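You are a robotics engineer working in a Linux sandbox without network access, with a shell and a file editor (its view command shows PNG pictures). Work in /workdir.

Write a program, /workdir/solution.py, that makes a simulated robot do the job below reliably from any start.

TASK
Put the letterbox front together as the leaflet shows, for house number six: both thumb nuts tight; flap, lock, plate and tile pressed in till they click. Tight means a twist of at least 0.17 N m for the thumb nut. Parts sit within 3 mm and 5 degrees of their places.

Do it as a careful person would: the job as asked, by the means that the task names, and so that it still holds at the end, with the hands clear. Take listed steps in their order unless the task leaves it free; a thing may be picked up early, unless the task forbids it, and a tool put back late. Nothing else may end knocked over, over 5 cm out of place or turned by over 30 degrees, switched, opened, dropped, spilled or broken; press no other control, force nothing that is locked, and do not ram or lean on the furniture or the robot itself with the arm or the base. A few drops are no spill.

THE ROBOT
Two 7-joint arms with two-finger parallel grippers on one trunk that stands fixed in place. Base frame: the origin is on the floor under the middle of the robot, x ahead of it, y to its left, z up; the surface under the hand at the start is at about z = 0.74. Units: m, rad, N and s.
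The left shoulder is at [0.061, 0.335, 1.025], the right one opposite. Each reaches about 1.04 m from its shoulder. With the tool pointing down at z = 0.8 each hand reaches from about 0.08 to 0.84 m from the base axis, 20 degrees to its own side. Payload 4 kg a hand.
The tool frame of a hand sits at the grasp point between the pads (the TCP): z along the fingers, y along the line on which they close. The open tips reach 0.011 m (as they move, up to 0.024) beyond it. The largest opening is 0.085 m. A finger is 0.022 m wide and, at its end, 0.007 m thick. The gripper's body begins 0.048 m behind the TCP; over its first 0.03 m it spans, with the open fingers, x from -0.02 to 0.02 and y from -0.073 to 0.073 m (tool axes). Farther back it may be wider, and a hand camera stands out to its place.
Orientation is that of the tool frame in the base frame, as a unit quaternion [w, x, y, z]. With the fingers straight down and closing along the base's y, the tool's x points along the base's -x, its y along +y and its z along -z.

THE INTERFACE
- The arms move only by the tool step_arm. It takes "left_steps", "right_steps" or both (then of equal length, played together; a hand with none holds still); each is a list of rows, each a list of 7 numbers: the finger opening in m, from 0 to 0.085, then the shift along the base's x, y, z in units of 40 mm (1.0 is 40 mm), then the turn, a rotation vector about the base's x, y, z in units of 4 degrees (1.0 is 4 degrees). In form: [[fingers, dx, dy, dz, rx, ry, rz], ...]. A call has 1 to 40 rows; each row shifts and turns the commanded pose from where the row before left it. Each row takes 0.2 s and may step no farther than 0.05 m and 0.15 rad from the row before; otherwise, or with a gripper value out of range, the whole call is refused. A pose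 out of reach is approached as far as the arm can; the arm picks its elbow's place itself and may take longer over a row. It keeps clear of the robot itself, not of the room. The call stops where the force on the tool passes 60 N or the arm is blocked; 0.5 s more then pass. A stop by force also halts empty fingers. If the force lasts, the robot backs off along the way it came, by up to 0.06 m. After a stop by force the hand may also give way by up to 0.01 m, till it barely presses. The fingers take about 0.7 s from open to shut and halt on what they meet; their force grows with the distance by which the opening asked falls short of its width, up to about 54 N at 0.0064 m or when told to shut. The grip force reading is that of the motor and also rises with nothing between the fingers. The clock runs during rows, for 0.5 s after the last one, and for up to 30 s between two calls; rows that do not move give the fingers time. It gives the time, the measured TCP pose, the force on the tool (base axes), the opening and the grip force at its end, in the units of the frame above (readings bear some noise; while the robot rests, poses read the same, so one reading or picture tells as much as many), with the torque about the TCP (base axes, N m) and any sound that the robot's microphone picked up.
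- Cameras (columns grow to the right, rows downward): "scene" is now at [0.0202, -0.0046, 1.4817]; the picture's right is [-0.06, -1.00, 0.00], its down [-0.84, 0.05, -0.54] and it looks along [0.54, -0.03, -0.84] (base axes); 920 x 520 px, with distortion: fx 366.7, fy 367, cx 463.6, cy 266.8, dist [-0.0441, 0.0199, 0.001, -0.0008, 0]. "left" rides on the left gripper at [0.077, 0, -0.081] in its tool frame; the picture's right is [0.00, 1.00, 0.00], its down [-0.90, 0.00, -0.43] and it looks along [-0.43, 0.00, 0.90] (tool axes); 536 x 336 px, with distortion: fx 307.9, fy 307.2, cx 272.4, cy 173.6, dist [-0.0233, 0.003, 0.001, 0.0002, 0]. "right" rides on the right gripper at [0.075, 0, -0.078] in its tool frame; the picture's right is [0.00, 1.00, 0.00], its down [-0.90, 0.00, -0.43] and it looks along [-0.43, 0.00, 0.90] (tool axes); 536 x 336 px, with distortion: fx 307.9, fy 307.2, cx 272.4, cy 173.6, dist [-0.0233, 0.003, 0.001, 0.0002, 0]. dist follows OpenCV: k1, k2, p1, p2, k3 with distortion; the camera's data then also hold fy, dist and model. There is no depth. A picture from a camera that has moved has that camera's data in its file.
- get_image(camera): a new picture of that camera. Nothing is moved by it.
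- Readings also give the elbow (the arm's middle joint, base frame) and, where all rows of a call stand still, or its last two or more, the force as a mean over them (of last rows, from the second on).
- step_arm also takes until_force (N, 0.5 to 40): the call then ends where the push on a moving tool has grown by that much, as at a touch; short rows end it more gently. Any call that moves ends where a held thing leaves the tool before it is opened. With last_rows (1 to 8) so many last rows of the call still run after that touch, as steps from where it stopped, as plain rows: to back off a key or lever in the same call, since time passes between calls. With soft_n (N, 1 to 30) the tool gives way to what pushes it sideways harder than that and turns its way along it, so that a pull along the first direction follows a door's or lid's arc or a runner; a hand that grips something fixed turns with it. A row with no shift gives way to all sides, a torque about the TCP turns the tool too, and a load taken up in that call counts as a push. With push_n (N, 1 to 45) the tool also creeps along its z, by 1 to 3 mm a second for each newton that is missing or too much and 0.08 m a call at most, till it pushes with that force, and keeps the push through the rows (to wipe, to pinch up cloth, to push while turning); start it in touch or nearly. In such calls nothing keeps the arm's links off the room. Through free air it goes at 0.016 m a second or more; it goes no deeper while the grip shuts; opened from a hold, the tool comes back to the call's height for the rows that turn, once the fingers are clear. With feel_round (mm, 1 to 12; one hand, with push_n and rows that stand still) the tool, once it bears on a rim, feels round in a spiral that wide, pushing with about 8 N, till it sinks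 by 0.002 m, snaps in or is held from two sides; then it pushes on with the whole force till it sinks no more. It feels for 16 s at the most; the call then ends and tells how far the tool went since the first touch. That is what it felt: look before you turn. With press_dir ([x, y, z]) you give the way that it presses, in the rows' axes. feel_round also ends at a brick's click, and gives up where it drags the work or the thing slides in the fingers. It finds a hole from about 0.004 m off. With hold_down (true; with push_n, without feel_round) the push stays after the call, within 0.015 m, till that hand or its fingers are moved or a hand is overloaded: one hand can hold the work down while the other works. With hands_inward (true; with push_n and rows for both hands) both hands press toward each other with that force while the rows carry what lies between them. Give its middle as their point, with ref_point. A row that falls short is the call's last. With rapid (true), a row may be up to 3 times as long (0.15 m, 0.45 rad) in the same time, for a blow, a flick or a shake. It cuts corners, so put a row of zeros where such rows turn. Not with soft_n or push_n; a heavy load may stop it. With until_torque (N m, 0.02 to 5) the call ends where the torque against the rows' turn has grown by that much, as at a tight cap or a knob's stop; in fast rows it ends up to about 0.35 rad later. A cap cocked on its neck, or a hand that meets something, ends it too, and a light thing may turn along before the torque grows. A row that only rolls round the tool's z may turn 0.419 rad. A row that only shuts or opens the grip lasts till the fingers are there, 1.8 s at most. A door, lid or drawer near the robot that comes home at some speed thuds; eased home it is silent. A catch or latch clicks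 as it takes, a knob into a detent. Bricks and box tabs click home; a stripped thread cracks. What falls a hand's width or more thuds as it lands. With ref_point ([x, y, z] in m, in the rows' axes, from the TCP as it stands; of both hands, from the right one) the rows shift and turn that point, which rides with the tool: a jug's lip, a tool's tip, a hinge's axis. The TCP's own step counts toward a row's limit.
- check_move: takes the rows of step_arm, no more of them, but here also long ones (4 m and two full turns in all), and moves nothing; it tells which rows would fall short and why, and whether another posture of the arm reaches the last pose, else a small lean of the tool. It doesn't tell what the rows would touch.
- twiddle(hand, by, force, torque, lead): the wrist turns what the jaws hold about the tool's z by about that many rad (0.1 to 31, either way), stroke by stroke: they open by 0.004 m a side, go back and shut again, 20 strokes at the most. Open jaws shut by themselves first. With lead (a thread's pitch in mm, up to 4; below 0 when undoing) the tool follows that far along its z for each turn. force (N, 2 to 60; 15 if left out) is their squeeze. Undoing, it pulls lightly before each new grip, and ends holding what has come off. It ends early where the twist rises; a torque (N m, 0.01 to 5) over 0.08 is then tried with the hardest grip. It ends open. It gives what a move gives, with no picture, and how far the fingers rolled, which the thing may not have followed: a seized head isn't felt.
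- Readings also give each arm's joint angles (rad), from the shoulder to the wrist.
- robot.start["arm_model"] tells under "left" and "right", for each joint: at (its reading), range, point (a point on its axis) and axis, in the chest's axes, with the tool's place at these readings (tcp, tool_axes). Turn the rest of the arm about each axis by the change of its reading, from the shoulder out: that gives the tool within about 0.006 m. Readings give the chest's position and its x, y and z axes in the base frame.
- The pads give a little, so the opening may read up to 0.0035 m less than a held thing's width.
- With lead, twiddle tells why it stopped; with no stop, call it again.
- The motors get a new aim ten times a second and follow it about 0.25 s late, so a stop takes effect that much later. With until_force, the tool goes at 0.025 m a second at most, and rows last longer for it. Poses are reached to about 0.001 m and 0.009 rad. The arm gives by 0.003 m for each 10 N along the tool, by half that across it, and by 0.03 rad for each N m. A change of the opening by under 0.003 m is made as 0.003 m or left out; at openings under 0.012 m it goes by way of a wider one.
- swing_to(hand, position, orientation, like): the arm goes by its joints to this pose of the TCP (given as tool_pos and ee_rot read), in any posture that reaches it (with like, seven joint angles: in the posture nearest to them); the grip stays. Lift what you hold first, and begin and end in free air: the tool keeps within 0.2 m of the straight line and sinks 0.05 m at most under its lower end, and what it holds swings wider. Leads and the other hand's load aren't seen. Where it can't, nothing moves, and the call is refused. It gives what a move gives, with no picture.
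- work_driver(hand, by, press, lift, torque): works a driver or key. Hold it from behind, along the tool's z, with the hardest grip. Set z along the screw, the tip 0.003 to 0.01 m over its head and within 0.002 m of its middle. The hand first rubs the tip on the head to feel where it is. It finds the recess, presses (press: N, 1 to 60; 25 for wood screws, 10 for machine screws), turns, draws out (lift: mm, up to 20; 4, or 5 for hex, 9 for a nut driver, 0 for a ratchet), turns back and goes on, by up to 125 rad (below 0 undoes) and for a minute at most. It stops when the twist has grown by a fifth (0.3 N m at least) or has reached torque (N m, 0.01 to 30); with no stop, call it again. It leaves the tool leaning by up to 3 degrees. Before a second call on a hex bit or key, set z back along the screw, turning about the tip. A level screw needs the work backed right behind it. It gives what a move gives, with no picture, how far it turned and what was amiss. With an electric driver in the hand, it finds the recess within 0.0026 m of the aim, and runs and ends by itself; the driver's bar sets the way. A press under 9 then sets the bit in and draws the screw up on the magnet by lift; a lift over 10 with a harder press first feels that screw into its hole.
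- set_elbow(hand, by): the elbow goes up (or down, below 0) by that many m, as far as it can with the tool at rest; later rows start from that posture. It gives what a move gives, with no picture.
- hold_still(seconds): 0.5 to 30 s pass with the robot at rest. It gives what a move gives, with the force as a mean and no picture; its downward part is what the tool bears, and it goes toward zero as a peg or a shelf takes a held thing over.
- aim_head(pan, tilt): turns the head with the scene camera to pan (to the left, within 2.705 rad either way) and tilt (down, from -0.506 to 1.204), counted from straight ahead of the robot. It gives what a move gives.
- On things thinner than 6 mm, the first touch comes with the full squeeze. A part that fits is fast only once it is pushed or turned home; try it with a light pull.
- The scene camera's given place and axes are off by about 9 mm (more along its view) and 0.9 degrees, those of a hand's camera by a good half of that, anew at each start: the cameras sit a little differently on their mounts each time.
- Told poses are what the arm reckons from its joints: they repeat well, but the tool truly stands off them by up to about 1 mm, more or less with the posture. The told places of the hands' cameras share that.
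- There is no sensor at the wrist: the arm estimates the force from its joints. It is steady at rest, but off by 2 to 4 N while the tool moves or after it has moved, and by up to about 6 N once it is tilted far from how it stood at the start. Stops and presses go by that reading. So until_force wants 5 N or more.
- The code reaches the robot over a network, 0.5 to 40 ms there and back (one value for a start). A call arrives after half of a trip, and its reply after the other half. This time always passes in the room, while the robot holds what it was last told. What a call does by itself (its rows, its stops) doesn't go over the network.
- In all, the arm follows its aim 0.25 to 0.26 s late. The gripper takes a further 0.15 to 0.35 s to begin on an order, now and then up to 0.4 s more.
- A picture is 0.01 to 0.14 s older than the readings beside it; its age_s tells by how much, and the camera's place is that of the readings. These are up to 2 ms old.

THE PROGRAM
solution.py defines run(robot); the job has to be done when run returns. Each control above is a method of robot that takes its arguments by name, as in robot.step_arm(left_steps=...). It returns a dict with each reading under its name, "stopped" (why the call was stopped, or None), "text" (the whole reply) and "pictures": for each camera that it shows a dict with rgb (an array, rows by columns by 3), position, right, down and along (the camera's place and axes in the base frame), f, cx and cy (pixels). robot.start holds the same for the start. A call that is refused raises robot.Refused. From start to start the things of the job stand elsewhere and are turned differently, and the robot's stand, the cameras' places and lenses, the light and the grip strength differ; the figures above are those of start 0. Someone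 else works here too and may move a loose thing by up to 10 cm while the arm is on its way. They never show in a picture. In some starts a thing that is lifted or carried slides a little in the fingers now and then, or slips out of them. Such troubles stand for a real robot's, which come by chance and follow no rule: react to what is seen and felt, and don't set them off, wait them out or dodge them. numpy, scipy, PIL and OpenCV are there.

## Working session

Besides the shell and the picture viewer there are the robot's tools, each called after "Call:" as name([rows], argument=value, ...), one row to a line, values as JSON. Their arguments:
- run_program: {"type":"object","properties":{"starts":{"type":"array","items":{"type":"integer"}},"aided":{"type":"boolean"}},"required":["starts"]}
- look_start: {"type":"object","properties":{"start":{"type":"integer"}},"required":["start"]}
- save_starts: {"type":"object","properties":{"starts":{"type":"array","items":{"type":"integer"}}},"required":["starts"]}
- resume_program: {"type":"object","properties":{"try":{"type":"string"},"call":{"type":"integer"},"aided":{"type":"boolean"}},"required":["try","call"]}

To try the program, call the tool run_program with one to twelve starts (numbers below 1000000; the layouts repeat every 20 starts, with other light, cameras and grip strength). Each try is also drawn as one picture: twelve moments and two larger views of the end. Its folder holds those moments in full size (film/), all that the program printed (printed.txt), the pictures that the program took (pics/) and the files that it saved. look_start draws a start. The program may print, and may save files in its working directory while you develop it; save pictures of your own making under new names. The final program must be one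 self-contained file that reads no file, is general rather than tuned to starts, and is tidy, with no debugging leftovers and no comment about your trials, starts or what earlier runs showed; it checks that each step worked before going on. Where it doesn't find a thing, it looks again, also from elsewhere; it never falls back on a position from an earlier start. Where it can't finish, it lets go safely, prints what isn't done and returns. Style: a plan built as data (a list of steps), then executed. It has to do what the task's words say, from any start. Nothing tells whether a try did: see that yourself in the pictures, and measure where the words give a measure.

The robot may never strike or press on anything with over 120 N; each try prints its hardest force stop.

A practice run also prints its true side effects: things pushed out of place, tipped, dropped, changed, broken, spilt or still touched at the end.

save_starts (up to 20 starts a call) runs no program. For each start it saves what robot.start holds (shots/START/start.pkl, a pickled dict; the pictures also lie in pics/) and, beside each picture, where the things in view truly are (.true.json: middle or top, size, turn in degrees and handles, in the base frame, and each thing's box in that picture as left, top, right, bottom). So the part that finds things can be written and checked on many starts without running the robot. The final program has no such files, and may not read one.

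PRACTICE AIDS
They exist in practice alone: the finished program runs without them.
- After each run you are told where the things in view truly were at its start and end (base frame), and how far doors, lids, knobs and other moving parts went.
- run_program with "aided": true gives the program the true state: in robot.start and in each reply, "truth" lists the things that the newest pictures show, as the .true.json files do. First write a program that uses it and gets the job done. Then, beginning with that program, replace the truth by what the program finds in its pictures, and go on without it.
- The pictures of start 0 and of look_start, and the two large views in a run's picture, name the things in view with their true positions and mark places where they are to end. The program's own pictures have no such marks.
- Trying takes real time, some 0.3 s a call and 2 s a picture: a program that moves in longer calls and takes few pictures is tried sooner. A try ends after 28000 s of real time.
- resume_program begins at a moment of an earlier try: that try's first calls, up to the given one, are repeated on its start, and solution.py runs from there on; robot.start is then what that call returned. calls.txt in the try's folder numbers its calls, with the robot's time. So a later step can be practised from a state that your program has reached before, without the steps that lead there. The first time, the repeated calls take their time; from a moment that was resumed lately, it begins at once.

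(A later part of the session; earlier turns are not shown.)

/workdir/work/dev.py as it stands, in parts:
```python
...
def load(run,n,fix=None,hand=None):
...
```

```bash
cd /workdir && cat src/f_*.py src/g_*.py
```

```text
# ---------------------------------------------------------------- how the parts are handled

def marks(z, rings=(), paths=()):
    """Points along rings (x, y, diameter) and along paths of x-y pairs, at a height."""
    points = [ring(x, y, across, z, 48)[0][:, :2] for x, y, across in rings]
    points += [np.linspace(one, two, 20) for path in paths for one, two in zip(path, path[1:])]
    return np.insert(np.vstack(points), 2, z, axis=1)


SIX = marks(15, [(0, -7, 15.6)], [[(-8, -6), (-7, 3), (-3, 10.5), (5, 15)]])
MAIL = marks(15, [(2.1, -2.2, 7.4), (12.9, 6.1, 0)],
             [[(-18.7, -6.3), (-18.7, 6.3), (-12.6, -2.2), (-6.5, 6.3), (-6.5, -6.3)],
              [(6.5, 1.5), (6.5, -6.3)], [(12.9, 1.5), (12.9, -6.3)], [(18.9, 6.5), (18.9, -6.3)]])
LOCK_HEAD = (0, 0, 22.5)
ANY_WAY = tuple(range(0, 360, 30))


@dataclass
class Part:
    width: float                # between the pads, which close along its y
    tips: tuple                 # where the finger tips hold it
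    rim: float                  # how high over its seat it meets the rim of its hole
    sunk: float                 # it is in its hole when it stands no higher than this
    top: float = 0.0            # where it is pressed
    spins: tuple = (0,)         # the turns that leave it as good as the same
    rest: float = 0.0           # how high over the table it waits
    marks: np.ndarray = None    # points that tell which way round it lies
    ink: float = -1.0           # whether they are lighter or darker than the rest of it


PARTS = {
    "flap": Part(12, (0, 0, 8), rim=8, sunk=5.5, top=21, spins=(0, 180)),
    "hatch": Part(12.5, (0, 42, 9.5), rim=8, sunk=2.5, marks=marks(8.7, [(3, -20, k) for k in (2, 8, 14)])),
    "panel": Part(56, (0, 0, 1.5), rim=17, sunk=4, rest=12, marks=marks(8, [(3, -8, k) for k in (2, 8, 14)])),
    "nut": Part(24.5, (0, 0, 2), rim=9, sunk=7.6, spins=ANY_WAY, marks=marks(0, [(0, 0, 2)])),
    "lock": Part(22.5, (0, 0, 19), rim=16.5, sunk=13, top=29, spins=ANY_WAY),
    "plate": Part(24, (0, 0, 5), rim=3.5, sunk=2.1, top=15, marks=MAIL, ink=1.0),
    "tile": Part(44, (0, 0, 5), rim=3.5, sunk=2.1, top=15, marks=SIX),
}


@dataclass(eq=False)
class Thing:
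    """A part where it lies, or, in the hand, where it sits in the tool's frame."""
    kind: str
    at: np.ndarray
    shape: Shape = None     # the way up that it lies; upright if none is given
    askew: bool = False     # it lies on or against something else

    def __post_init__(self):
        self.shape = self.shape or SHAPES[self.kind]

    @property
    def own(self):
        return self.at @ self.shape.own

    @property
    def upright(self):
        return self.shape.own[2, 2] > 0.99

    @property
    def round(self):
        """It looks the same from all sides."""
        return bool(self.shape.bodies) and abs(self.shape.own[2, 2]) > 0.99

    @property
    def long(self):
        return np.ptp(cloud(self.shape)[:, 0]) > 100

    def points(self, step=8.0):
        return apply(self.at, cloud(self.shape, step))

    def clearest(self, view):
        """The view, or its hues, whichever shows it better."""
        return view.hue if self.kind == "lock" or self.kind == "nut" and not self.askew else view

    def likeness(self, view):
        """How well its marks show where they should, up to 1."""
        part = PARTS[self.kind]
        half_x, half_y, z = np.abs(part.marks).max(0) + (3, 3, 0)
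        face = np.log(view.plane(view.tone.mean(2), self.own @ flat(z=z), half_x, half_y, 0.5) + 5)
        gaps = cKDTree(part.marks[:, :2]).query(np.stack(np.meshgrid(span(half_x, 0.5), span(half_y, 0.5)), -1))[0]
        face, ink = (unit(values - values.mean()) for values in (face.ravel(), np.exp(-(gaps.ravel() / 2.2) ** 2)))
        return part.ink * face @ ink

    @property
    def marked(self):
        """It has marks, and they face up."""
        marks = PARTS[self.kind].marks
        return marks is not None and self.shape.own[2, 2] * (1 if marks[0, 2] else -1) > 0.99


@dataclass
class Grip:
    at: np.ndarray      # the tool's pose in the thing's frame
    width: float
    cost: float = 0.0


def pinch(tips, width, yaw=0.0, lean=0.0):
    """The tool's pose with the finger tips at a point; leant, with their lower corners at its height."""
    tips = np.add(tips, (0, 0, 11 * abs(np.sin(np.radians(lean)))))
    return flat(*tips, yaw) @ pose(turn=(0, lean, 0)) @ flat(z=tip_reach(width)) @ DOWN


def pinches(tips, width, yaws, leans=(0,)):
    return [Grip(pinch(tips, width, yaw, lean), width, abs(lean) / 4) for yaw in yaws for lean in leans]


def grips(thing):
    """The ways to take a thing so that it can be fitted."""
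    part = PARTS[thing.kind]
    if thing.upright:
        return pinches(part.tips, part.width, *((ANY_WAY,) if thing.round else ((0, 180), (0, -8, 8, -16, 16))))
    if thing.kind == "lock" and not thing.round:
        head, back = apply(thing.shape.own, LOCK_HEAD), flat(z=tip_reach(part.width) - 4) @ DOWN
        return [Grip(flat(*head, yaw) @ pose(turn=(0, lean, 0)) @ back, part.width, cost)
                for yaw, lean, cost in ((180, 45, 0), (180, 55, 0.3), (180, 35, 0.5), (0, -30, 2))]
    return []


def handles(thing):
    """The ways to take a thing so that it can be moved about on the table."""
    if thing.kind == "frame":
        return pinches((0, 20, 36), PARTS["hatch"].width, (0, 180), (0, -15, 15))
    part, size = PARTS[thing.kind], np.ptp(cloud(thing.shape), axis=0)
    if thing.long:
        return pinches(part.tips, part.width, (0, 180), (0, -15, 15, -30, 30)) + [
            grip for x, y, across, low, _ in thing.shape.posts
            for grip in pinches((x, y, low + 2), across, ANY_WAY, (0, -15, 15, -30, 30))]
    x, _, z = apply(thing.shape.own, LOCK_HEAD) if thing.kind == "lock" else (0, 0, size[2] / 2)
    if thing.shape.bodies:
        widths = dict.fromkeys(ANY_WAY if thing.round else (0, 180), part.width)
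    else:
        widths = {0: size[1], 90: size[0], 180: size[1], 270: size[0]}
    return [grip for yaw, width in widths.items() for lean in (0, -15, 15, -30, 30, -45, 45, -60, 60)
            for grip in pinches((x, 0, max(2.0, z - 3 - 11 * abs(np.sin(np.radians(lean))))), width, (yaw,), (lean,))]


def rested(shape, at, ground):
    """The pose in which a thing that is let down at a place comes to rest on the table and the `ground` points."""
    half = np.abs(cloud(shape)[:, :2]).max(0)
    under = apply(inv(at), ground)
    under = under[(np.abs(under[:, :2]) < half).all(1)]
    if not len(under):
        return at
    under = np.vstack([under, [(i * half[0], j * half[1], 0) for i in (-1, 1) for j in (-1, 1)]])
    x, y, height = linprog([0, 0, 1], -np.c_[under[:, :2], np.ones(len(under))], -under[:, 2], bounds=(None, None)).x
    return at @ pose((0, 0, height), unit(np.array([y, -x, 0])) * np.degrees(np.arctan(np.hypot(x, y))))


def keyway(view, lock):
    """By how much the keyway of an upright lock is turned from the y of a pose, and how dark it is."""
    face = np.log(view.plane(view.tone, lock @ flat(z=PARTS["lock"].top), 14, 14, 0.25) + 5).astype(np.float32)
    light, brass = face.mean(2), ramp(face[..., 1] - face[..., 2], 0.1, 0.3)
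    depths = np.zeros(180)
    for yaw in range(180):
        left, slot, right = (average(light, [box(x, 0, 1.3, 8, 0, 0)], yaw, 0.25) for x in (-2.4, 0, 2.4))
        depth = (np.minimum(left, right) - slot) * average(brass, fence(4, 10, 0, 2), yaw, 0.25)
        depths[yaw] = depth[24:-24, 24:-24].max()
    weights = np.maximum(depths - 0.75 * depths.max(), 0)
    return np.degrees(np.angle(weights @ np.exp(2j * np.radians(range(180))))) / 2, depths.max()


def hand_balls(opening):
    """The hand and the wrist as balls in the tool's frame: x, y, z, radius."""
    tip, inner = tip_reach(opening), opening / 2
    pairs = [(6, inner + 4, tip - 6, 6), (-6, inner + 4, tip - 6, 6), (0, inner + 8, tip - 22, 12),
             (0, inner + 16, tip - 48, 20), (0, inner + 5, -65, 24), (70, 22, -88, 24), (52, 22, -150, 30)]
    return np.array([(x, side * y, z, radius) for x, y, z, radius in pairs for side in (-1, 1)]
                    + [(0, 0, z, 46) for z in range(-110, -330, -40)], float)


# ---------------------------------------------------------------- the bench: what is where, and moving about it

class Bench:
    MARGIN = 20.0

    def __init__(self, robot):
        self.link = Link(robot)
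        self.arms = [Arm(self.link, name) for name in HANDS]
        self.arm = None                 # the one at work; the other is parked
        self.frame = None
        self.fitted = {}                # the parts on the frame by their names, with their poses in it
        self.loose = []
        self.wanted = None              # the part of the step at hand, where it was last known to be
        self.before = None              # the head camera's picture at the beginning of that step
        self.overview = None
        self.bias = np.eye(4)           # takes what the head camera sees to where it is
        self.clutter = np.zeros((0, 3))

    def place_of(self, name):
        return self.frame if name == "frame" else self.frame @ self.fitted[name].at

    def assembly(self):
        """The frame and the parts on it, by their names."""
        kinds = {} if self.frame is None else {"frame": "frame", **{name: it.kind for name, it in self.fitted.items()}}
        return {name: Thing(kind, self.place_of(name)) for name, kind in kinds.items()}

    # ---- keeping clear

    def obstacles(self, but=None):
        things = [thing for thing in self.loose if thing is not but]
        if but is None or but.kind != "frame":
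            things += self.assembly().values()
        return cKDTree(np.vstack([self.clutter] + [thing.points() for thing in things]))

    def gaps(self, tree, poses, balls):
        """For each ball the least room that it has, up to the margin, with the tool at these poses."""
        middles = np.stack([apply(at, balls[:, :3]) for at in poses])
        room = np.minimum(tree.query(middles, distance_upper_bound=80)[0], middles[..., 2] - TABLE + 12)
        return np.minimum(room.min(0) - balls[:, 3], self.MARGIN)

    def effort(self, tree, arm, at, opening):
        """How awkward a pose of the tool is."""
        cramped = self.MARGIN - self.gaps(tree, [at], hand_balls(opening))
        stretch = arm.stretch(at)
        strains = (abs(arm.winding(at)) - 90) / 45, (stretch - 690) / 15, (abs(arm.bend(at) - 58) - 40) / 4
        return ((np.maximum(strains, 0) ** 2).sum() + stretch / 400 + (cramped ** 2).sum() / 200
                + 0.6 * (arm is not self.arm))

    def choose(self, options, limit=np.inf):
        """Of options (cost, arm, poses, ...) the cheapest whose poses are in reach, if any; its arm is then at work."""
        for option in sorted(options, key=lambda option: option[0])[:8]:
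            cost, arm, poses = option[:3]
            if cost < limit:
                self.work_with(arm)
                if arm.reaches(*poses):
                    note("chose", arm.name, cost, [(round(arm.winding(at)), round(arm.stretch(at)), round(arm.bend(at))) for at in poses])
                    return option
        return None

    def nearest(self, ways, opening):
        """Of several ways, each a list of the tool's poses, the easiest for either hand, which is then at work."""
        tree = self.obstacles()
        choice = self.choose([(sum(self.effort(tree, arm, at, opening) + tilt_of(at @ DOWN) / 10 for at in way)
                               + abs(arm.winding(way[0]) - arm.winding(arm.tool)) / 360, arm, way)
                              for arm in self.arms for way in ways(arm)])
        if not choice:
            raise Failed("no hand can get there")
        self.arm.opening = opening
        return choice[2]

    def travel(self, goal):
        """Takes the hand at work to a pose by the shortest way that is clear and in reach."""
        arm, tree = self.arm, self.obstacles()
        balls = hand_balls(max(arm.opening, arm.width))
        if arm.load:
            points = arm.load.points(20)
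            balls = np.vstack([balls, np.c_[points, np.zeros(len(points))]])
        ends = arm.tool, goal
        needed, longest = self.gaps(tree, ends, balls) - 3, max(728, *map(arm.stretch, ends))

        def way(rise, inward):
            start, end = (raised(at, max(0, min(other[2, 3] for other in ends) + rise - at[2, 3])) for at in ends)
            return [start, *(pose(-inward * unit(at[:3, 3] * (1, 1, 0))) @ at for at in (start, end)), end, goal]

        def fault(goals):
            poses = arm.route(goals, 15)
            return (np.maximum(needed - self.gaps(tree, poses, balls), 0).max() + len(poses) / 100
                    + max(0, max(map(arm.stretch, poses)) - longest))

        arm.go(*min((way(rise, inward) for inward in (0, 90) for rise in (0, 20, 45, 75, 110, 150, 200, 260)), key=fault))

    def park(self):
        if self.arm:
            self.travel(self.arm.home)
            self.arm.swing_home()
        self.arm = None

    def work_with(self, arm):
        if arm is not self.arm:
            self.park()
            self.arm = arm

    def clear_view(self):
        """Lifts both hands from where they start and swings them aside."""
        for arm in self.arms:
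            arm.move(raised(arm.tool, max(0, 1100 - arm.tool[2, 3])))
        for arm in self.arms:
            arm.swing_home()

    # ---- looking

    def vantage(self, at, height, yaws):
        """Takes a hand to where its camera looks down on a pose, and gives the picture."""
        goals = [flat(*at[:3, 3], yaw_of(at) + yaw) @ flat(-35, 0, height) @ DOWN for yaw in yaws]
        self.travel(*self.nearest(lambda arm: [[arm.eased(goal, at[:3, 3])] for goal in goals], 85.0))
        return self.arm.look()

    def look_over(self):
        """Parks the hands and gives the head camera's picture of the table."""
        self.park()
        self.link.call("aim_head", pan=0.0, tilt=0.95)
        return View(self.link.picture("scene"))

    def sweep(self, kind):
        """Yields the places at which a hand camera, from high above the table, seems to see a thing."""
        for x, y in ((420, -170), (650, -170), (650, 280), (420, 280)):
            with suppress(Failed):
                at, merit = Overview(self.vantage(flat(x, y, TABLE), 290, ANY_WAY)).spot(kind)
                note("sweep", kind, at, merit)
                if merit > 0.35:
                    yield at

    def survey(self, view, kinds):
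        """Finds the frame and the loose parts of these kinds in the head camera's picture; gives those that moved."""
        overview = self.overview = Overview(view)
        overview.compare(self.before)
        frame, merit = overview.spot("frame")
        note("spot frame", frame, merit)
        known = [] if self.frame is None else [self.frame]
        if known and abs(wrap(yaw_of(frame) - yaw_of(self.frame))) > 90:
            frame = frame @ flat(yaw=180)
        guesses = [self.bias @ frame] * int(merit > 0.4) + known
        if guesses:
            overview.blot(SHAPES["frame"], inv(self.bias) @ guesses[0])
        found = []
        for kind in sorted(kinds, key=list(PATCHES).index):
            at, merit = overview.spot(kind)
            note("spot", kind, at, merit)
            if merit > 0.48:
                found.append(Thing(kind, raised(at, PARTS[kind].rest), LIES[kind][0]))
                overview.blot(found[-1].shape, found[-1].at)

        def same(old, new):
            return old.kind == new.kind and norm(old.at[:2, 3] - (self.bias @ new.at)[:2, 3]) < 15

        moved = [new for new in found if not any(same(old, new) for old in self.loose)]
        kept = [old for old in self.loose if any(same(old, new) for new in found)
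                or old.kind not in [new.kind for new in moved]]
        self.clutter, self.loose = apply(self.bias, overview.clutter()), kept + moved
        self.measure_frame(guesses or list(itertools.islice(self.sweep("frame"), 1)))
        if guesses and not known:
            self.bias = pose(self.frame[:3, 3] - frame[:3, 3])
            self.clutter = apply(self.bias, self.clutter)
        for thing in moved:
            thing.at = self.bias @ thing.at
        return moved

    def measure_frame(self, guesses):
        """Measures the frame; a hand that has not done so yet learns from it how its camera sits."""
        if not guesses:
            raise Failed("the frame is not to be seen")
        self.frame = guesses[0]
        for arm in self.arms[::-1]:
            if arm.fix is None:
                self.learn_camera(arm)
        view = self.vantage(self.frame, 190, ANY_WAY)
        at, share = max((locate(view, SHAPES["frame"], guess, LYING, 36, 6) for guess in [self.frame] + guesses[1:]),
                        key=lambda fit: fit[1])
        note("frame", at, share)
        if share < 0.35:
            self.frame = guesses[-1]
            raise Failed("the frame is not where it seemed to be")
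        self.frame = flat(*at[:2, 3], TABLE, yaw_of(at))

    def learn_camera(self, arm):
        self.work_with(arm)
        arm.opening = 85.0
        at, views, poses = self.frame, [], []
        for winding, height, radius in ((90, 200, 45), (90, 105, 10), (-90, 105, 40), (-90, 200, 10)):
            yaw = arm.bearing(self.frame) + 180 + winding * arm.side
            self.travel(arm.eased(flat(*at[:2, 3], TABLE, yaw) @ flat(-25, 0, height) @ DOWN, at[:3, 3]))
            view = arm.look()
            at, _ = locate(view, SHAPES["frame"], flat(*at[:3, 3], yaw_of(at)), FREE, radius, 3 if views else 6,
                           span(4 if views else 20, 4))
            at, share = refine(view, SHAPES["frame"], at, FREE)
            note("calib", at, share)
            if share < 0.6:
                raise Failed("the frame is not where the head camera saw it")
            views.append(view)
            poses.append(at)
        fix, at, error = calibrate(views, SHAPES["frame"], poses)
        note("fix", fix[:3, 3], turn_of(fix), at, error)
        if error > 2.5:
            raise Failed("the frame did not stay where it was")
        arm.fix, self.frame = fix, at

    def sight(self, view, thing, radius, turn, yaws=(0,)):
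        """Finds a thing in a hand camera's picture, near where it is thought to lie and turned by one of the yaws."""
        fits = [locate(thing.clearest(view), thing.shape, thing.at @ flat(yaw=yaw), ASKEW if thing.askew else LYING,
                       radius, 0 if thing.round else turn) for yaw in yaws]
        merits = [min(share, replace(thing, at=at).likeness(view)) if len(yaws) > 1 and thing.marked else share
                  for at, share in fits]
        note("sight", thing.kind, fits[np.argmax(merits)][0], np.array([share for _, share in fits]) * 100, np.array(merits) * 100, radius)
        if max(merits) < (0.3 if thing.askew else 0.4):
            raise Failed(f"the {thing.kind} is not where it was")
        at = fits[np.argmax(merits)][0]
        thing.at = at @ flat(yaw=yaw_of(thing.at) - yaw_of(at)) if thing.round else at

    def inspect(self, kind):
        """Looks closely at a loose part of a kind, and tells how it lies."""
        thing = self.wanted = next((thing for thing in self.loose if thing.kind == kind), None)
        if thing is None:
            raise Failed(f"no {kind} is to be seen")
        if thing.long:
            self.sight(self.vantage(thing.at, 150, (0, 180)), thing, 24, 6, (0, 180))
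        else:
            self.sight(self.vantage(thing.at, 125, ANY_WAY), thing, 24, 45, (0,) if thing.round else (0, 90, 180, 270))
        return thing

    # ---- looking for a part that is lost

    def credence(self, thing):
        """What seems to lie on something else is believed only where the head camera saw a change."""
        if not thing.askew:
            return 1.0
        return 0.5 + 0.45 * float(ramp(self.overview.newness(thing.shape, inv(self.bias) @ thing.at), 0.05, 0.3))

    def candidates(self, view, thing, cells, ground, others):
        """The likeliest poses of a part that lies one way up, so many cells of a grid about its place."""
        cell, sweep = (30, 15) if thing.long else (16, 30)
        yaws = [0] if thing.round else range(0, 360 if thing.shape.bodies else 180, sweep)
        trials = []
        for x, y, yaw in itertools.product(span(cells * cell, cell), span(cells * cell, cell), yaws):
            at = rested(thing.shape, flat(*(thing.at[:2, 3] + (x, y)), TABLE, yaw), ground)
            points = outline(view, thing.shape, at, others)
            if tilt_of(at) < 50 and len(points) >= 10:
                trial = replace(thing, askew=at[2, 3] > TABLE + 2)
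                heights = sorted({0, 0 if trial.askew else PARTS[thing.kind].rest})
                trial.at, merit = next(search(trial.clearest(view), points, at, cell / 2 + 1,
                                              0 if thing.round else sweep / 2, heights))
                trials.append((trial.at, merit * self.credence(trial)))
        return distinct(sorted(trials, key=lambda trial: -trial[1]), cloud(thing.shape, 30), 6)

    def recognise(self, view, kind, near, cells):
        """The likeliest way in which a picture shows a part near a place, however it lies, and its merit up to 1."""
        things = self.loose + list(self.assembly().values())
        ground = np.vstack([thing.points(4) for thing in things])
        ground = ground[norm(ground[:, :2] - near[:2, 3], axis=1) < (210 if Thing(kind, near).long else 80)]
        others = [(thing.shape, thing.at) for thing in things]
        face = self.wanted.own[:3, 2] if self.wanted else np.array([0, 0, 1.0])
        best = None, 0.0
        for shape in LIES[kind]:
            for at in self.candidates(view, Thing(kind, near, shape), cells, ground, others):
                trials = [Thing(kind, at, shape, askew=True)]
                trials += [Thing(kind, flat(*at[:2, 3], level, yaw_of(at)), shape)
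                           for level in {TABLE, TABLE + PARTS[kind].rest} if abs(at[2, 3] - level) < 6]
                for trial, yaw in itertools.product(trials, (0, 180) if shape.edges else (0,)):
                    fit, merit = refine(trial.clearest(view), shape, trial.at @ flat(yaw=yaw),
                                        ASKEW if trial.askew else LYING, others, (5, 4, 3, 2, 2))
                    thing = replace(trial, at=fit)
                    merit *= self.credence(thing) * ((1.15 if thing.likeness(view) > 0.5 else 0.5) if thing.marked else 1)
                    best = max(best, (thing, merit + 0.03 * thing.own[:3, 2] @ face), key=lambda result: result[1])
        note("recognise", kind, *([LIES[kind].index(best[0].shape), best[0].at, best[0].askew] if best[0] else []), best[1], near, cells)
        return best

    def hunt(self, kind, places):
        """Looks at one place after another, and then more closely, till it finds a part there."""
        for place in places:
            with suppress(Failed):
                heights = (190, 150) if Thing(kind, place).long else (140, 115)
                thing, merit = self.recognise(self.vantage(flat(*place[:2, 3], TABLE + 20), heights[0], ANY_WAY), kind, place, 2)
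                if merit > 0.4:
                    view = self.vantage(thing.at, heights[1], (0, 180) if thing.long else ANY_WAY)
                    thing, merit = self.recognise(view, kind, thing.at, 1)
                if merit > 0.5:
                    self.overview.blot(thing.shape, inv(self.bias) @ thing.at)
                    self.clutter = apply(self.bias, self.overview.clutter())
                    self.loose.insert(0, thing)
                    self.wanted = thing
                    return thing
        raise Failed(f"no {kind} is to be seen")

    def recover(self, kind, kinds):
        """Looks over the table anew after a mishap, and for the part of a kind, if one is given, wherever it is."""
        self.loose = [thing for thing in self.loose if thing is not self.wanted]
        moved = self.survey(self.look_over(), kinds)
        if kind:
            self.loose = [thing for thing in self.loose if thing.kind != kind or thing not in moved]
            places = [thing.at for thing in moved + [self.wanted] if thing and thing.kind == kind]
            places += [self.bias @ at for at in self.overview.changes(LIES[kind][0])]
            self.hunt(kind, itertools.chain(places, self.sweep(kind)))
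```

```bash
cd /workdir && cat src/h_*.py; cat work/dev.py work/pv.py work/ed.py work/data.py work/t19.py
```

```text
# ---------------------------------------------------------------- the job

AWKWARD, HARD = 16.0, 40.0              # efforts that are worth avoiding, and that are too great
IN_HAND = (1, 0.3, 3, 0.2, 0.5, 0.3)    # the pads let a part slide along them, hardly more


class Job(Bench):

    def seat_of(self, step):
        return self.place_of(step.base) @ step.seat

    # ---- taking and leaving

    def carries(self, tree, step, thing):
        """The ways to take a thing to its seat: cost, arm, the tool's poses on the way, the grip, the spin."""
        part, seat = PARTS[step.kind], self.seat_of(step)
        options = []
        for arm, grip in itertools.product(self.arms, grips(thing)):
            pick = thing.at @ grip.at
            cost = grip.cost + self.effort(tree, arm, pick, grip.width + 14)
            for spin in part.spins if cost < HARD else ():
                put = seat @ flat(z=part.sunk, yaw=spin) @ inv(thing.own) @ pick
                extra = abs(arm.winding(put) - arm.winding(pick)) / 200 + (step.kind == "lock" and spin % 180 > 0)
                options.append((cost + extra + self.effort(tree, arm, put, grip.width + 8), arm,
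                                [raised(pick, 30), pick, raised(put, 45), put], grip, spin))
        return options

    def grasp(self, thing, grip):
        """Shuts the fingers on a thing, after a last look from close by."""
        arm = self.arm
        arm.opening = min(85.0, grip.width + 14)
        hover = max(28, cloud(thing.shape)[:, 2].max() + 10 - apply(grip.at, (0, 0, tip_reach(grip.width)))[2])
        self.travel(thing.at @ flat(z=hover) @ grip.at)
        self.sight(arm.look(), thing, 8, 4)
        goal = thing.at @ grip.at
        arm.go(thing.at @ flat(z=hover - 6) @ grip.at)
        if not arm.lower(goal):
            arm.settle(goal)
        elif apart(arm.tool, goal)[0] > (7 if thing.askew else 2):
            raise Failed(f"the fingers met something over the {thing.kind}")
        arm.grip(0)
        if abs(arm.width - grip.width) > (7 if thing.askew else 2.5):
            raise Failed(f"the fingers did not close on the {thing.kind}")

    def take_up(self, thing):
        """Lifts the thing on which the fingers are shut."""
        arm = self.arm
        self.loose.remove(thing)
        arm.load = replace(thing, at=inv(arm.tool) @ thing.at)
        self.origin = arm.tool
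        arm.lift(30)

    def release(self):
        arm = self.arm
        self.wanted.at = arm.tool @ arm.load.at
        arm.grip(arm.width + 8)
        arm.load = None
        arm.lift(45)

    def set_down(self, goal):
        """Takes what the hand holds to where the tool's pose is `goal`, lowers it till it bears, and lets go."""
        self.travel(raised(goal, 30))
        self.arm.lower(raised(goal, -4))
        self.release()

    def let_go(self):
        """Frees the hand at work after a mishap; what it still holds goes back where it was taken from."""
        arm = self.arm
        if arm and arm.load:
            self.wanted.at = arm.tool @ arm.load.at
            if arm.width > 4:
                with suppress(Failed):
                    self.set_down(self.origin)
            if arm.load and arm.width > 4:
                arm.lower(raised(arm.tool, min(0, self.origin[2, 3] - arm.tool[2, 3])))
            arm.load = None
        if arm and arm.opening < arm.width + 3:
            arm.grip(arm.width + 10)
        if arm and arm.tool[2, 3] < TABLE + 130:
            arm.move(raised(arm.tool, 60))

    def relay(self, thing):
        """Lays a part that lies awkwardly on free table, turned a quarter over if it is not the right way up."""
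        tree, starts, options = self.obstacles(thing), [], []
        for arm, grip in itertools.product(self.arms, grips(thing) if thing.long else handles(thing)):
            for roll in (0,) if grips(thing) else (-90, 90):
                laid = turned_over(thing.shape, turn_of(pose(turn=grip.at[:3, 1] * roll) @ thing.shape.own))
                tool = laid.own @ inv(thing.shape.own) @ grip.at
                if (not roll or laid.own[2, 2] > thing.shape.own[2, 2] + 0.5) and tilt_of(tool @ DOWN) < 61:
                    cost = self.effort(tree, arm, thing.at @ grip.at, grip.width + 14) + (0 if roll else grip.cost)
                    starts.append((cost + self.effort(tree, arm, flat(*thing.at[:3, 3]) @ tool, 85) / 20, arm, grip, laid, tool))
        grid = [flat(x, y, TABLE, yaw) for x in range(280, 700, 40) for y in range(-400, 440, 40) for yaw in range(0, 360, 15)]
        for cost, arm, grip, laid, tool in sorted(starts, key=lambda start: start[0])[:6]:
            pick, points = thing.at @ grip.at, cloud(laid, 20)
            rooms = tree.query([apply(at, points) for at in grid], distance_upper_bound=45)[0].min(1).clip(0, 45)
            costs = (45 - rooms) / 2 + 100 * (rooms < 7) + [apart(at @ tool, pick)[0] / 60 for at in grid]
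            for index in np.argsort(costs)[:250]:
                put = grid[index] @ tool
                extra = self.effort(tree, arm, put, grip.width + 8) + abs(arm.winding(put) - arm.winding(pick)) / 200
                options.append((cost + costs[index] + extra, arm, [raised(pick, 30), pick, raised(put, 45), put], grip))
        choice = self.choose(options)
        if not choice:
            raise Failed(f"no hand can take the {thing.kind} from where it lies")
        self.grasp(thing, choice[3])
        self.take_up(thing)
        self.set_down(choice[2][-1])

    def shift(self, thing, trouble, distances, turns):
        """Moves a thing to a near, free place on the table at which `trouble(its pose)` is less, if there is one."""
        tree, points = self.obstacles(thing), cloud(thing.shape, 15)

        def room(poses):
            return tree.query(np.vstack([apply(at, points) for at in poses]), distance_upper_bound=30)[0].min()

        needed, now = min(11.0, room([thing.at]) - 2), trouble(thing.at)
        starts = sorted(((grip.cost + self.effort(tree, arm, thing.at @ grip.at, grip.width + 14), arm, grip)
                         for arm, grip in itertools.product(self.arms, handles(thing))), key=lambda start: start[0])
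        options, least = [], now
        for distance in distances:
            for heading, turn in itertools.product(ANY_WAY if distance else (0,), turns):
                ahead = apply(flat(yaw=heading), (distance, 0, 0))
                way = [pose(ahead * part) @ thing.at @ flat(yaw=turn * part) for part in np.linspace(0, 1, 9)]
                later = trouble(way[-1]) if room(way[-1:]) > needed else now
                hops = (1, 50) if later < now - 4 else ()
                hop = next((hop for hop in hops if room([raised(at, hop) for at in way]) > needed), None)
                for cost, arm, grip in starts[:8] if hop else ():
                    poses = [raised(at, hop) @ grip.at for at in way[::4]] + [way[-1] @ grip.at]
                    if abs(arm.winding(poses[0]) + turn) < 180:
                        cost += later + hop / 10 + distance / 50 + self.effort(tree, arm, poses[-1], grip.width + 14)
                        options.append((cost, arm, poses, grip, way[-1]))
                        least = min(least, later)
            if least < AWKWARD - 4:
                break
        choice = self.choose(options, 2 * HARD)
        if choice:
            _, arm, poses, grip, target = choice
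            self.grasp(thing, grip)
            arm.go(*poses[:-1], step=12)
            arm.lower(poses[-1])
            arm.grip(grip.width + 14)
            arm.lift(45)
            thing.at = target
        return bool(choice)

    def draw_frame_near(self, step):
        """Slides the frame a little, if a hand could not stand upright over each of the studs."""
        def trouble(frame):
            places = [frame @ flat(x, -34, 73) @ DOWN for x in (-86, 86)]
            return max(0, max(min(arm.stretch(at) for arm in self.arms) for at in places) - 705)

        if trouble(self.frame) > AWKWARD:
            thing = Thing("frame", self.frame)
            if self.shift(thing, trouble, (20, 30, 40), (0,)):
                self.measure_frame([thing.at, self.frame])

    def ready(self, step):
        """Gives a step's part, after moving it, if need be, till a hand can take it straight to its seat."""
        thing = self.wanted or self.inspect(step.kind)
        for _ in range(4):
            tree = self.obstacles(thing)

            def trouble(at):
                return min((way[0] for way in self.carries(tree, step, replace(thing, at=at))), default=HARD)

            now = HARD if thing.askew else trouble(thing.at)
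            note("direct", now)
            turns = (0,) if thing.round else range(-150, 151, 30)
            if now > AWKWARD and not thing.askew and grips(thing) and self.shift(thing, trouble, (0, 40, 80, 130, 200), turns):
                self.loose.remove(thing)
            elif now >= HARD:
                self.relay(thing)
            else:
                break
            thing = self.hunt(step.kind, [thing.at])
        return thing

    def fetch(self, step):
        """Takes a step's part up, and gives the spin to fit it with."""
        thing = self.ready(step)
        choice = None if thing.askew else self.choose(self.carries(self.obstacles(thing), step, thing), HARD)
        if not choice:
            raise Failed(f"no hand can take the {step.kind} to its place")
        _, arm, _, grip, spin = choice
        self.grasp(thing, grip)
        view = arm.look()
        if not thing.upright:
            thing.at = flat(*thing.at[:3, 3], yaw_of(view.tool @ inv(grip.at)))
        thing.at, share = refine(view, thing.shape, thing.at, LYING[:5] + (0.1,) if thing.shape.bodies else LYING)
        note("gripped", thing.kind, thing.at, share, "offset", inv(view.tool @ inv(grip.at)) @ thing.at)
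        self.seen = inv(view.tool) @ refine(view, thing.shape, thing.at, IN_HAND)[0]
        self.take_up(thing)
        return spin

    def check_load(self):
        """Looks at what the hand holds, follows it if its edges show that it has slid, and gives the picture."""
        arm, load = self.arm, self.arm.load
        if abs(arm.width - PARTS[load.kind].width) > 3:
            raise Failed(f"the {load.kind} slipped out of the fingers")
        view = arm.look()
        if load.shape.edges:
            before = view.tool @ self.seen
            at, share = max((refine(view, load.shape, raised(before, -drop), IN_HAND) for drop in (0, 2, 4, 6, 9, 12, -3)),
                            key=lambda result: result[1] - 0.02 * apart(result[0], before)[0])
            note("held", load.kind, inv(before) @ at, share)
            rise = at[2, 3] - before[2, 3]
            if share > 0.45 and abs(rise) > 2.2:
                load.at, self.seen = (inv(view.tool) @ raised(view.tool @ held, rise) for held in (load.at, self.seen))
                note("SLID", rise)
        return view

    # ---- fitting

    def measure_base(self, view, step):
        """Takes the frame's place anew from what the picture shows of the part that is to carry a step's part."""
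        name = "panel" if step.base == "panel" else "frame"
        load = self.arm.load
        others = [(load.shape, view.tool @ load.at)] if load else []
        others += [(thing.shape, thing.at) for key, thing in self.assembly().items() if key not in (name, "frame")]
        known = self.place_of(name)
        at, share = locate(view, SHAPES[name], known, LYING, 5, 1, others=others)
        note("base", name, at, share)
        if share < 0.4:
            raise Failed("the frame is not where it was")
        self.frame = flat(*at[:2, 3], known[2, 3], yaw_of(at)) @ inv(known) @ self.frame

    def height(self, step):
        """How high the held part stands over its seat."""
        return (inv(self.seat_of(step)) @ self.arm.tool @ self.arm.load.own)[2, 3]

    def land(self, step, spin, feel):
        """Brings the held part down into its hole, feeling for it if need be, and tells whether it went in."""
        arm, part = self.arm, PARTS[step.kind]

        def over(height):
            return self.seat_of(step) @ flat(z=height, yaw=spin) @ inv(arm.load.own)

        high = over(TABLE + 85 - self.seat_of(step)[2, 3])
        if step.base == "panel":
            for goal in (lambda: high, lambda: over(part.rim + 9)):
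                self.travel(goal())
                self.measure_base(self.check_load(), step)
        else:
            ahead = pose(65 * unit(high[:3, 0] * (1, 1, 0))) @ high
            self.travel(arm.eased(ahead, ahead[:3, 3]))
            self.measure_base(self.check_load(), step)
            self.travel(over(part.rim + 9))
            self.check_load()
        arm.settle(over(part.rim + 6), np.ptp(cloud(SHAPES[step.kind])[:, 0]) / 2)
        arm.lower(raised(arm.tool, -part.rim - 10))
        note("landed", self.height(step), inv(self.seat_of(step)) @ arm.tool @ arm.load.own)
        if feel or self.height(step) > part.sunk:
            arm.play([arm.row()] * 3, push_n=12, feel_round=3, press_dir=[0, 0, -1])
            arm.aim = None
            note("felt", self.height(step), inv(self.seat_of(step)) @ arm.tool @ arm.load.own)
        return self.height(step) < part.sunk + 0.7

    def push(self, clicks):
        """Pushes down harder and harder till a click is heard, eases off, and tells whether it was."""
        arm, touch = self.arm, self.arm.tool
        idle = arm.reading("ft_force")[2]
        for depth in np.arange(4, 28, 2.5):
            if self.link.clicks > clicks or arm.reading("ft_force")[2] > 50 or arm.move(raised(touch, -depth)):
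                break
        note("pushed", idle, arm.reading("ft_force"), arm.tool[2, 3] - touch[2, 3], self.link.clicks - clicks)
        arm.move(flat(z=arm.tool[2, 3] - touch[2, 3]) @ touch)
        return self.link.clicks > clicks

    def put(self, step):
        """Fetches a step's part and leaves it in its hole; what the fingers hold upright they push home at once."""
        spin = self.fetch(step)
        arm = self.arm
        pushed = PARTS[step.kind].top and arm.load.upright and step.kind != "lock"
        self.clicks, self.rolled = self.link.clicks, 0.0
        for attempt in range(3):
            sunk = self.land(step, spin, pushed and attempt == 1)
            if pushed and self.push(self.clicks) or sunk and (attempt == 2 or not pushed):
                break
            arm.lift(15)
        else:
            raise Failed(f"the {step.kind} does not go in")
        self.fitted[step.name] = Thing(step.kind, inv(self.frame) @ self.seat_of(step))
        if step.kind != "nut":
            self.release()

    def misplaced(self, step, what):
        """The failure of a part that turns out to be loose still."""
        self.wanted = Thing(step.kind, self.seat_of(step))
        del self.fitted[step.name]
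        return Failed(f"the {step.name} {what}")

    def tighten(self, step):
        """Runs the nut down its stud till it is tight."""
        part = PARTS["nut"]
        if not self.arm.load:
            self.measure_base(self.vantage(self.seat_of(step), 110, ANY_WAY), step)
            nut = raised(self.seat_of(step), 4)
            goal, = self.nearest(lambda arm: [[nut @ grip.at] for grip in grips(Thing("nut", nut))], part.width + 12)
            self.travel(raised(goal, 30))
            self.arm.lower(goal)
            self.arm.settle(goal)
        arm, arm.load = self.arm, None
        for _ in range(5):
            reply = arm.use("twiddle", by=20.0, force=20, torque=0.28, lead=1.0)
            note("twiddled", [l[:60] for l in reply["text"].splitlines() if l.startswith(("stopped", "fingers"))], arm.tool[2, 3] - self.seat_of(step)[2, 3])
            self.rolled += abs(reply["fingers rolled"])
            if "stopped:" in reply["text"]:
                break
        arm.grip(part.width + 12)
        arm.lift(45)
        if "on nothing" in reply["text"]:
            raise self.misplaced(step, "is not on its stud")
        if "rose to the torque" not in reply["text"] or self.rolled < 20:
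            raise Failed(f"the {step.name} did not get tight")

    def turn_keyway(self, step):
        """Turns the lock, which stands in its hole, till its keyway runs as in the leaflet."""
        part = PARTS["lock"]
        for slack in (1.2, 1.6, 2.0, 2.5, 3.0):
            view = self.vantage(raised(self.seat_of(step), 8), 80, (90, 270))
            self.measure_base(view, step)
            lock = raised(self.seat_of(step), 9)
            error, depth = keyway(view, lock)
            note("keyway", error, depth)
            if depth < 0.15:
                raise self.misplaced(step, "does not stand in its hole")
            if abs(error) < slack:
                return
            start, end = self.nearest(lambda arm: [[lock @ pinch(part.tips, part.width, yaw + turn) for turn in (error, 0)]
                                                   for yaw in ANY_WAY], part.width + 12)
            arm = self.arm
            self.travel(raised(start, 25))
            arm.lower(start)
            arm.settle(start)
            arm.grip(part.width - 2)
            arm.go(end)
            arm.grip(part.width + 12)
            arm.lift(40)
        raise Failed("the lock does not turn into line")

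    def press(self, step):
        """Presses a part in with the shut fingers, unless it has clicked already."""
        if self.link.clicks > self.clicks:
            return
        part = PARTS[step.kind]
        top = self.seat_of(step) @ flat(z=part.top)
        goal, = self.nearest(lambda arm: [[arm.eased(top @ pinch((0, 0, 0), 0, yaw), top[:3, 3])] for yaw in ANY_WAY], 0.0)
        arm = self.arm
        self.travel(raised(goal, part.sunk + 12))
        arm.settle(raised(goal, part.sunk + 8))
        arm.lower(raised(goal, -4))
        clicked = self.push(self.clicks)
        arm.lift(40)
        if not clicked:
            raise self.misplaced(step, "did not click")

    def confirm(self, step):
        """Looks, from a second side too if in doubt, whether a step's part sits in its place."""
        height, yaws = (150, (0, 180)) if step.base != "panel" else (110, (90, 270) if step.kind == "lock" else ANY_WAY)
        for rise, turn in ((0, 0), (25, 25)):
            view = self.vantage(self.seat_of(step), height + rise, np.add(yaws, turn))
            self.measure_base(view, step)
            seat, rest = self.seat_of(step), self.assembly()
            thing = rest.pop(step.name)
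            others = [(other.shape, other.at) for key, other in rest.items() if key != "frame"]
            thing.at, share = locate(view, thing.shape, seat, LYING, 4, 0, others=others)
            distance, angle = apart(refine(view, thing.shape, thing.at, FREE, others)[0] if thing.long else thing.at, seat)
            if step.kind == "lock":
                angle = abs(keyway(view, seat)[0])
            note("confirm", step.name, inv(seat) @ thing.at, share, distance, angle, thing.likeness(view) if thing.marked else None)
            if share > 0.35 and distance < 3 and (angle < 5 or step.kind == "nut") and (not thing.marked or thing.likeness(view) > 0.5):
                self.fitted[step.name].at = inv(self.frame) @ flat(*thing.at[:2, 3], seat[2, 3], yaw_of(thing.at))
                return
        if Job.tighten not in step.actions and Job.press not in step.actions:
            raise self.misplaced(step, "does not lie in its place")
        print(f"The {step.name} is fast, but it does not look right.")


@dataclass
class Step:
    name: str
    kind: str
    base: str           # what carries it
    seat: np.ndarray    # its pose on that
    actions: tuple


LAY = Job.put, Job.confirm
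CLICK = Job.put, Job.press, Job.confirm
SCREW = Job.put, Job.tighten, Job.confirm
PLAN = [
    Step("flap", "flap", "frame", flat(0, 58, 26), CLICK),
    Step("hatch", "hatch", "frame", flat(0, -22, 26), LAY),
    Step("panel", "panel", "hatch", flat(0, -12, 9), LAY + (Job.draw_frame_near,)),
    Step("left nut", "nut", "panel", flat(-86, 0, 8), SCREW),
    Step("right nut", "nut", "panel", flat(86, 0, 8), SCREW),
    Step("lock", "lock", "panel", flat(3, -8, -8.3), (Job.put, Job.turn_keyway, Job.press, Job.confirm)),
    Step("plate", "plate", "panel", flat(-41, 8, 5), CLICK),
    Step("tile", "tile", "panel", flat(46, 0, 5), CLICK),
]
TRIES = 5


def carry_out(job, step):
    """Does a step, looking over the table anew after each mishap. Gives the reason if it cannot."""
    reason, done = None, 0
    for _ in range(TRIES):
        kinds = [other.kind for other in PLAN if other.name not in job.fitted]
        try:
            if reason and job.before:
                job.recover(None if step.name in job.fitted else step.kind, kinds)
            else:
                job.wanted, job.before = None, job.look_over()
                if job.frame is None:
                    job.survey(job.before, kinds)
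            for action in step.actions[done if step.name in job.fitted else 0:]:
                action(job, step)
                done = step.actions.index(action) + 1
            return None
        except (Failed, ValueError, TypeError, IndexError, cv2.error) as failure:
            reason = str(failure)
            note("FAILED", step.name, reason, trace(failure))
            with suppress(Failed):
                job.let_go()
    return reason


def run(robot):
    job = Job(robot)
    with suppress(Failed):
        job.clear_view()
    for index, step in enumerate(PLAN):
        note("STEP", step.name)
        reason = carry_out(job, step)
        if reason:
            print(f"Not done: {', '.join(rest.name for rest in PLAN[index:])} ({reason}).")
            break
    try:
        job.park()
    except Failed as failure:
        job.let_go()
        print(f"The hands are not parked ({failure}).")
import sys,pickle,glob,os
def note(*a): pass
for f in sorted(glob.glob('/workdir/src/[a-x]_*.py')): exec(compile(open(f).read(),f,'exec'))
np.set_printoptions(suppress=True,precision=2,linewidth=200)
def show(at): return np.r_[at[:3,3],turn_of(inv(flat(yaw=yaw_of(at)))@at)[:2],yaw_of(at)].round(2)
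def load(run,n,fix=None,hand=None):
    if isinstance(n,int): n='p%03d'%n
    d=pickle.load(open(glob.glob(f'/workdir/runs/{run}*/{n}.pkl')[0],'rb'))
    if fix is None: fix=d.get('fix')
    v=View(d['pic'],np.eye(4) if fix is None else fix); v.last=d['last']; v.truth=d.get('truth'); v.state=d.get('state')
    hand=hand or d.get('hand'); v.hand=hand
    if hand in HANDS:
        q=v.last[hand+'_ee_rot']; T=np.eye(4); T[:3,:3]=Rotation.from_quat(q[1:]+q[:1]).as_matrix(); T[:3,3]=np.array(v.last[hand+'_tool_pos'])*1000
        v.tool=T; v.fingers=[(finger_shape(v.last[hand+'_width']*1000),T)]
    return v
def draw(v,items,z=2,crop=None,others=()):
    im=cv2.resize((255*(np.clip(v.rgb[:,:,::-1],0,255)/255.)**.7).astype(np.uint8),None,fx=z,fy=z,interpolation=cv2.INTER_CUBIC)
    for k,(s,at) in enumerate(items):
        s=SHAPES[s] if isinstance(s,str) else s
        P=outline(v,s,at,others)
        for p in v.project(apply(at,P[:,:3])): cv2.circle(im,tuple(int(k) for k in np.round((p+.5)*z-.5)),1,[(0,0,255),(0,255,0),(255,0,0),(0,255,255)][k%4],-1)
    if crop is not None:
        c,r=crop; u=np.round(v.project(np.array(c,float))*z).astype(int); R=int(r*z)
        im=np.pad(im,((R,R),(R,R),(0,0)))[max(u[1],0):max(u[1],0)+2*R,max(u[0],0):max(u[0],0)+2*R]
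    return im
def sheet(ims,cols,name='a'):
    h=max(i.shape[0] for i in ims); w=max(i.shape[1] for i in ims)
    ims=[np.pad(i,((0,h-i.shape[0]),(0,w-i.shape[1]),(0,0))) for i in ims]
    while len(ims)%cols: ims.append(0*ims[0])
    cv2.imwrite(f'/workdir/work/{name}.png',np.vstack([np.hstack(ims[i:i+cols]) for i in range(0,len(ims),cols)]))
exec(open('/workdir/work/dev.py').read())
run=sys.argv[1]; z=float(sys.argv[2]); cols=int(sys.argv[3]); ims=[]
for n in sys.argv[4:]:
    v=load(run,int(n)); items=[]
    if os.environ.get('O') and v.state and v.hand in HANDS:
        s=v.state
        if s['load']: items.append((s['load'][0],v.tool@s['load'][1]))
        items.append(('panel',s['frame']@s['fitted']['panel'][1]) if 'panel' in s['fitted'] else ('frame',s['frame']))
    im=draw(v,items,z=z); cv2.putText(im,n,(5,20),0,.7,(0,0,255),2); ims.append(im)
sheet(ims,cols)
def sub(f,a,b,n=1):
    f='/workdir/'+f; s=open(f).read(); assert s.count(a)>=1,(f,a); assert n==0 or s.count(a)==n,(f,a,s.count(a)); open(f,'w').write(s.replace(a,b))
def between(f,a,b,new):
    f='/workdir/'+f; s=open(f).read(); i=s.index(a); j=len(s) if b is None else s.index(b,i); open(f,'w').write(s[:i]+new+s[j:])
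exec(open('/workdir/work/dev.py').read())
import json
NAMES={'letterbox frame':'frame','letterbox hatch':'hatch','face panel':'panel','slot flap':'flap','thumb nut':'nut','lock barrel':'lock','mail plate':'plate','number tile':'tile','letterbox leaflet':'leaflet'}
def truth_of(t):
    out={}
    for x in t:
        if x['name'] in NAMES:
            n=NAMES[x['name']]; out.setdefault(n,[]).append(flat(x['centre'][0]*1000,x['centre'][1]*1000,752 if n=='panel' else 740,x['yaw']))
    return out
def scenes(which='all'):
    out=[]
    if which!='shots':
        for n in range(20,30):
            v=load(f'015_start{n}','p005'); out.append((n,v,truth_of(v.truth)))
    if which!='parked':
        for n in range(20):
            s=pickle.load(open(f'/workdir/shots/{n}/start.pkl','rb')); t=json.load(open(glob.glob(f'/workdir/shots/{n}/pics/*scene*.true.json')[0]))
            t=t if isinstance(t,list) else t.get('things',t)
            out.append((n,View(s['pictures']['scene']),truth_of(t)))
    return out
import glob,re,sys
for f in sorted(glob.glob('/workdir/runs/%s*/log.txt'%(sys.argv[1] if len(sys.argv)>1 else '0'))):
    L=open(f).read().split('\n'); step=''; out=[]
    for i,l in enumerate(L):
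        if l.startswith('# STEP'): step=l[7:]
        if 'left the tool' in l and l.startswith('  [') and 'step_' in l:
            prev=[x for x in L[:i] if x.startswith('  [') and 'step_' in x and re.search(r'\[(-?[\d.]+ -?[\d.]+ [\d.]+) ',x)][-1]
            g=lambda x:(re.search(r'\] ([\d.]+) step',x).group(1),re.search(r'\[(-?[\d.]+ -?[\d.]+ [\d.]+) ',x).group(1))
            out.append(f'DROP {step} {g(prev)}->{g(l)} '+re.search(r'in row \d+',l).group(0))
        if l.startswith('# SLID'): out.append(f'slid {step} {l[7:]}')
        if l.startswith('# FAILED') and len(sys.argv)>2: out.append(l[9:90])
    if out: print(f.split('/')[-2],'; '.join(out))
```

```bash
cd /workdir && ls runs | tail -20; ls runs/018_start42* | head -40; grep -h "twidd" runs/018_start42*/log.txt | cut -c1-400 | head; python3 - <<'E'
import pickle,glob
for f in sorted(glob.glob('/workdir/runs/018_start42*/p*.pkl'))[-1:]:
    d=pickle.load(open(f,'rb')); print({k:(v if k!='text' else '') for k,v in d['last'].items() if not k.startswith(('left','right','arm_model'))})
E
```

```text
015_start27
015_start28
015_start29
016_start20
017_start30
017_start31
017_start41
017_start46
018_start42
018_start43
018_start44
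018_start45
018_start47
018_start48
018_start49
018_start51
018_start52
018_start53
018_start54
018_start66
calls.txt
film
film.png
log.txt
p006.pkl
p008.pkl
p010.pkl
p012.pkl
p014.pkl
p018.pkl
p020.pkl
p022.pkl
p024.pkl
p027.pkl
p030.pkl
p033.pkl
p039.pkl
p042.pkl
p044.pkl
p061.pkl
p064.pkl
p067.pkl
p074.pkl
p077.pkl
p079.pkl
p089.pkl
p092.pkl
p095.pkl
p099.pkl
p102.pkl
p104.pkl
p113.pkl
p118.pkl
p123.pkl
p130.pkl
p133.pkl
p135.pkl
p146.pkl
p151.pkl
p156.pkl
  [139] 283.9 twidd l {'by': 20.0, 'force': 20, 'torque': 0.28, 'lead': 1.0} [408.5 61.9 814.0 0.1 0.2 -70.4] F [2.0, -0.9, 1.0] w 38.0 j [0.0 1.0 -1.1 1.8 1.0 1.1 2.8] ['fingers rolled: 16.93', 'strokes: 6']
# twiddled ['fingers rolled: 16.93'] 31.00
  [140] 343.9 twidd l {'by': 20.0, 'force': 20, 'torque': 0.28, 'lead': 1.0} [407.9 61.8 812.7 0.7 -0.0 -71.0] F [1.6, -2.8, 1.1] w 38.0 j [0.0 0.9 -1.1 1.8 1.0 1.0 2.9] ['fingers rolled: 12.566', 'strokes: 5']
# twiddled ['fingers rolled: 12.566'] 29.70
  [141] 396.6 twidd l {'by': 20.0, 'force': 20, 'torque': 0.28, 'lead': 1.0} [408.3 62.1 812.2 -0.4 -0.7 36.2] F [2.9, 0.5, 1.6] w 37.3 j [0.2 0.7 -0.6 1.8 0.6 0.8 1.3] ['fingers rolled: 8.308', 'strokes: 5', 'stopped: the twist at the wrist rose to the torque asked for']
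# twiddled ['fingers rolled: 8.308', 'stopped: the twist at the wrist rose to the torque asked for'] 29.20
  [172] 504.6 twidd l {'by': 20.0, 'force': 20, 'torque': 0.28, 'lead': 1.0} [406.4 -109.3 813.3 -0.3 0.3 -68.9] F [3.8, -0.9, 0.9] w 37.6 j [0.4 1.0 -1.0 1.4 0.9 1.2 2.9] ['fingers rolled: 16.93', 'strokes: 6']
# twiddled ['fingers rolled: 16.93'] 30.30
  [173] 565.0 twidd l {'by': 20.0, 'force': 20, 'torque': 0.28, 'lead': 1.0} [406.7 -109.5 811.6 0.5 0.3 -69.2] F [2.5, -1.7, 0.3] w 37.6 j [0.5 1.0 -0.9 1.4 0.9 1.2 2.9] ['fingers rolled: 12.566', 'strokes: 5']
# twiddled ['fingers rolled: 12.566'] 28.60
{'stopped': None, 'text': '', 'time_s': 797.3, 'chest position': [-0.0, 0.0002, 1.0248], 'chest axes': [[1.0, 0.0, 0.0], [0.0, 1.0, 0.0], [0.0, 0.0, 1.0]], 'head pan, tilt': [0.0, 0.951], 'taken': '', 'every row is in reach': '', 'stopped in row 7 (left hand)': "the force on the tool changed by as much as was asked; the commanded pose now lies on the row's line, as far along as the tool got", 'heard': 'snap', 'stopped in row 5 (left hand)': "the force on the tool changed by as much as was asked; the commanded pose now lies on the row's line, as far along as the tool got", 'the left tool went since the first touch': [-0.0027, 0.0016, -0.0081], 'stopped in row 3 (left hand)': 'it sank and bears again, or is held from two sides; the commanded pose is now the measured one', 'stopped in row 10 (left hand)': "the force on the tool changed by as much as was asked; the commanded pose now lies on the row's line, as far along as the tool got", 'stopped in row 6 (left hand)': "the force on the tool changed by as much as was asked; the commanded pose now lies on the row's line, as far along as the tool got", 'fingers rolled': 8.308, 'strokes': 5, 'stopped in row 6 (right hand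)': "the force on the tool changed by as much as was asked; the commanded pose now lies on the row's line, as far along as the tool got", 'stopped in row 5 (right hand)': "the force on the tool changed by as much as was asked; the commanded pose now lies on the row's line, as far along as the tool got", 'the right tool went since the first touch': [0.0001, -0.0019, -0.0023], 'stopped in row 3 (right hand)': 'it sank and bears again, or is held from two sides; the commanded pose is now the measured one'}
```

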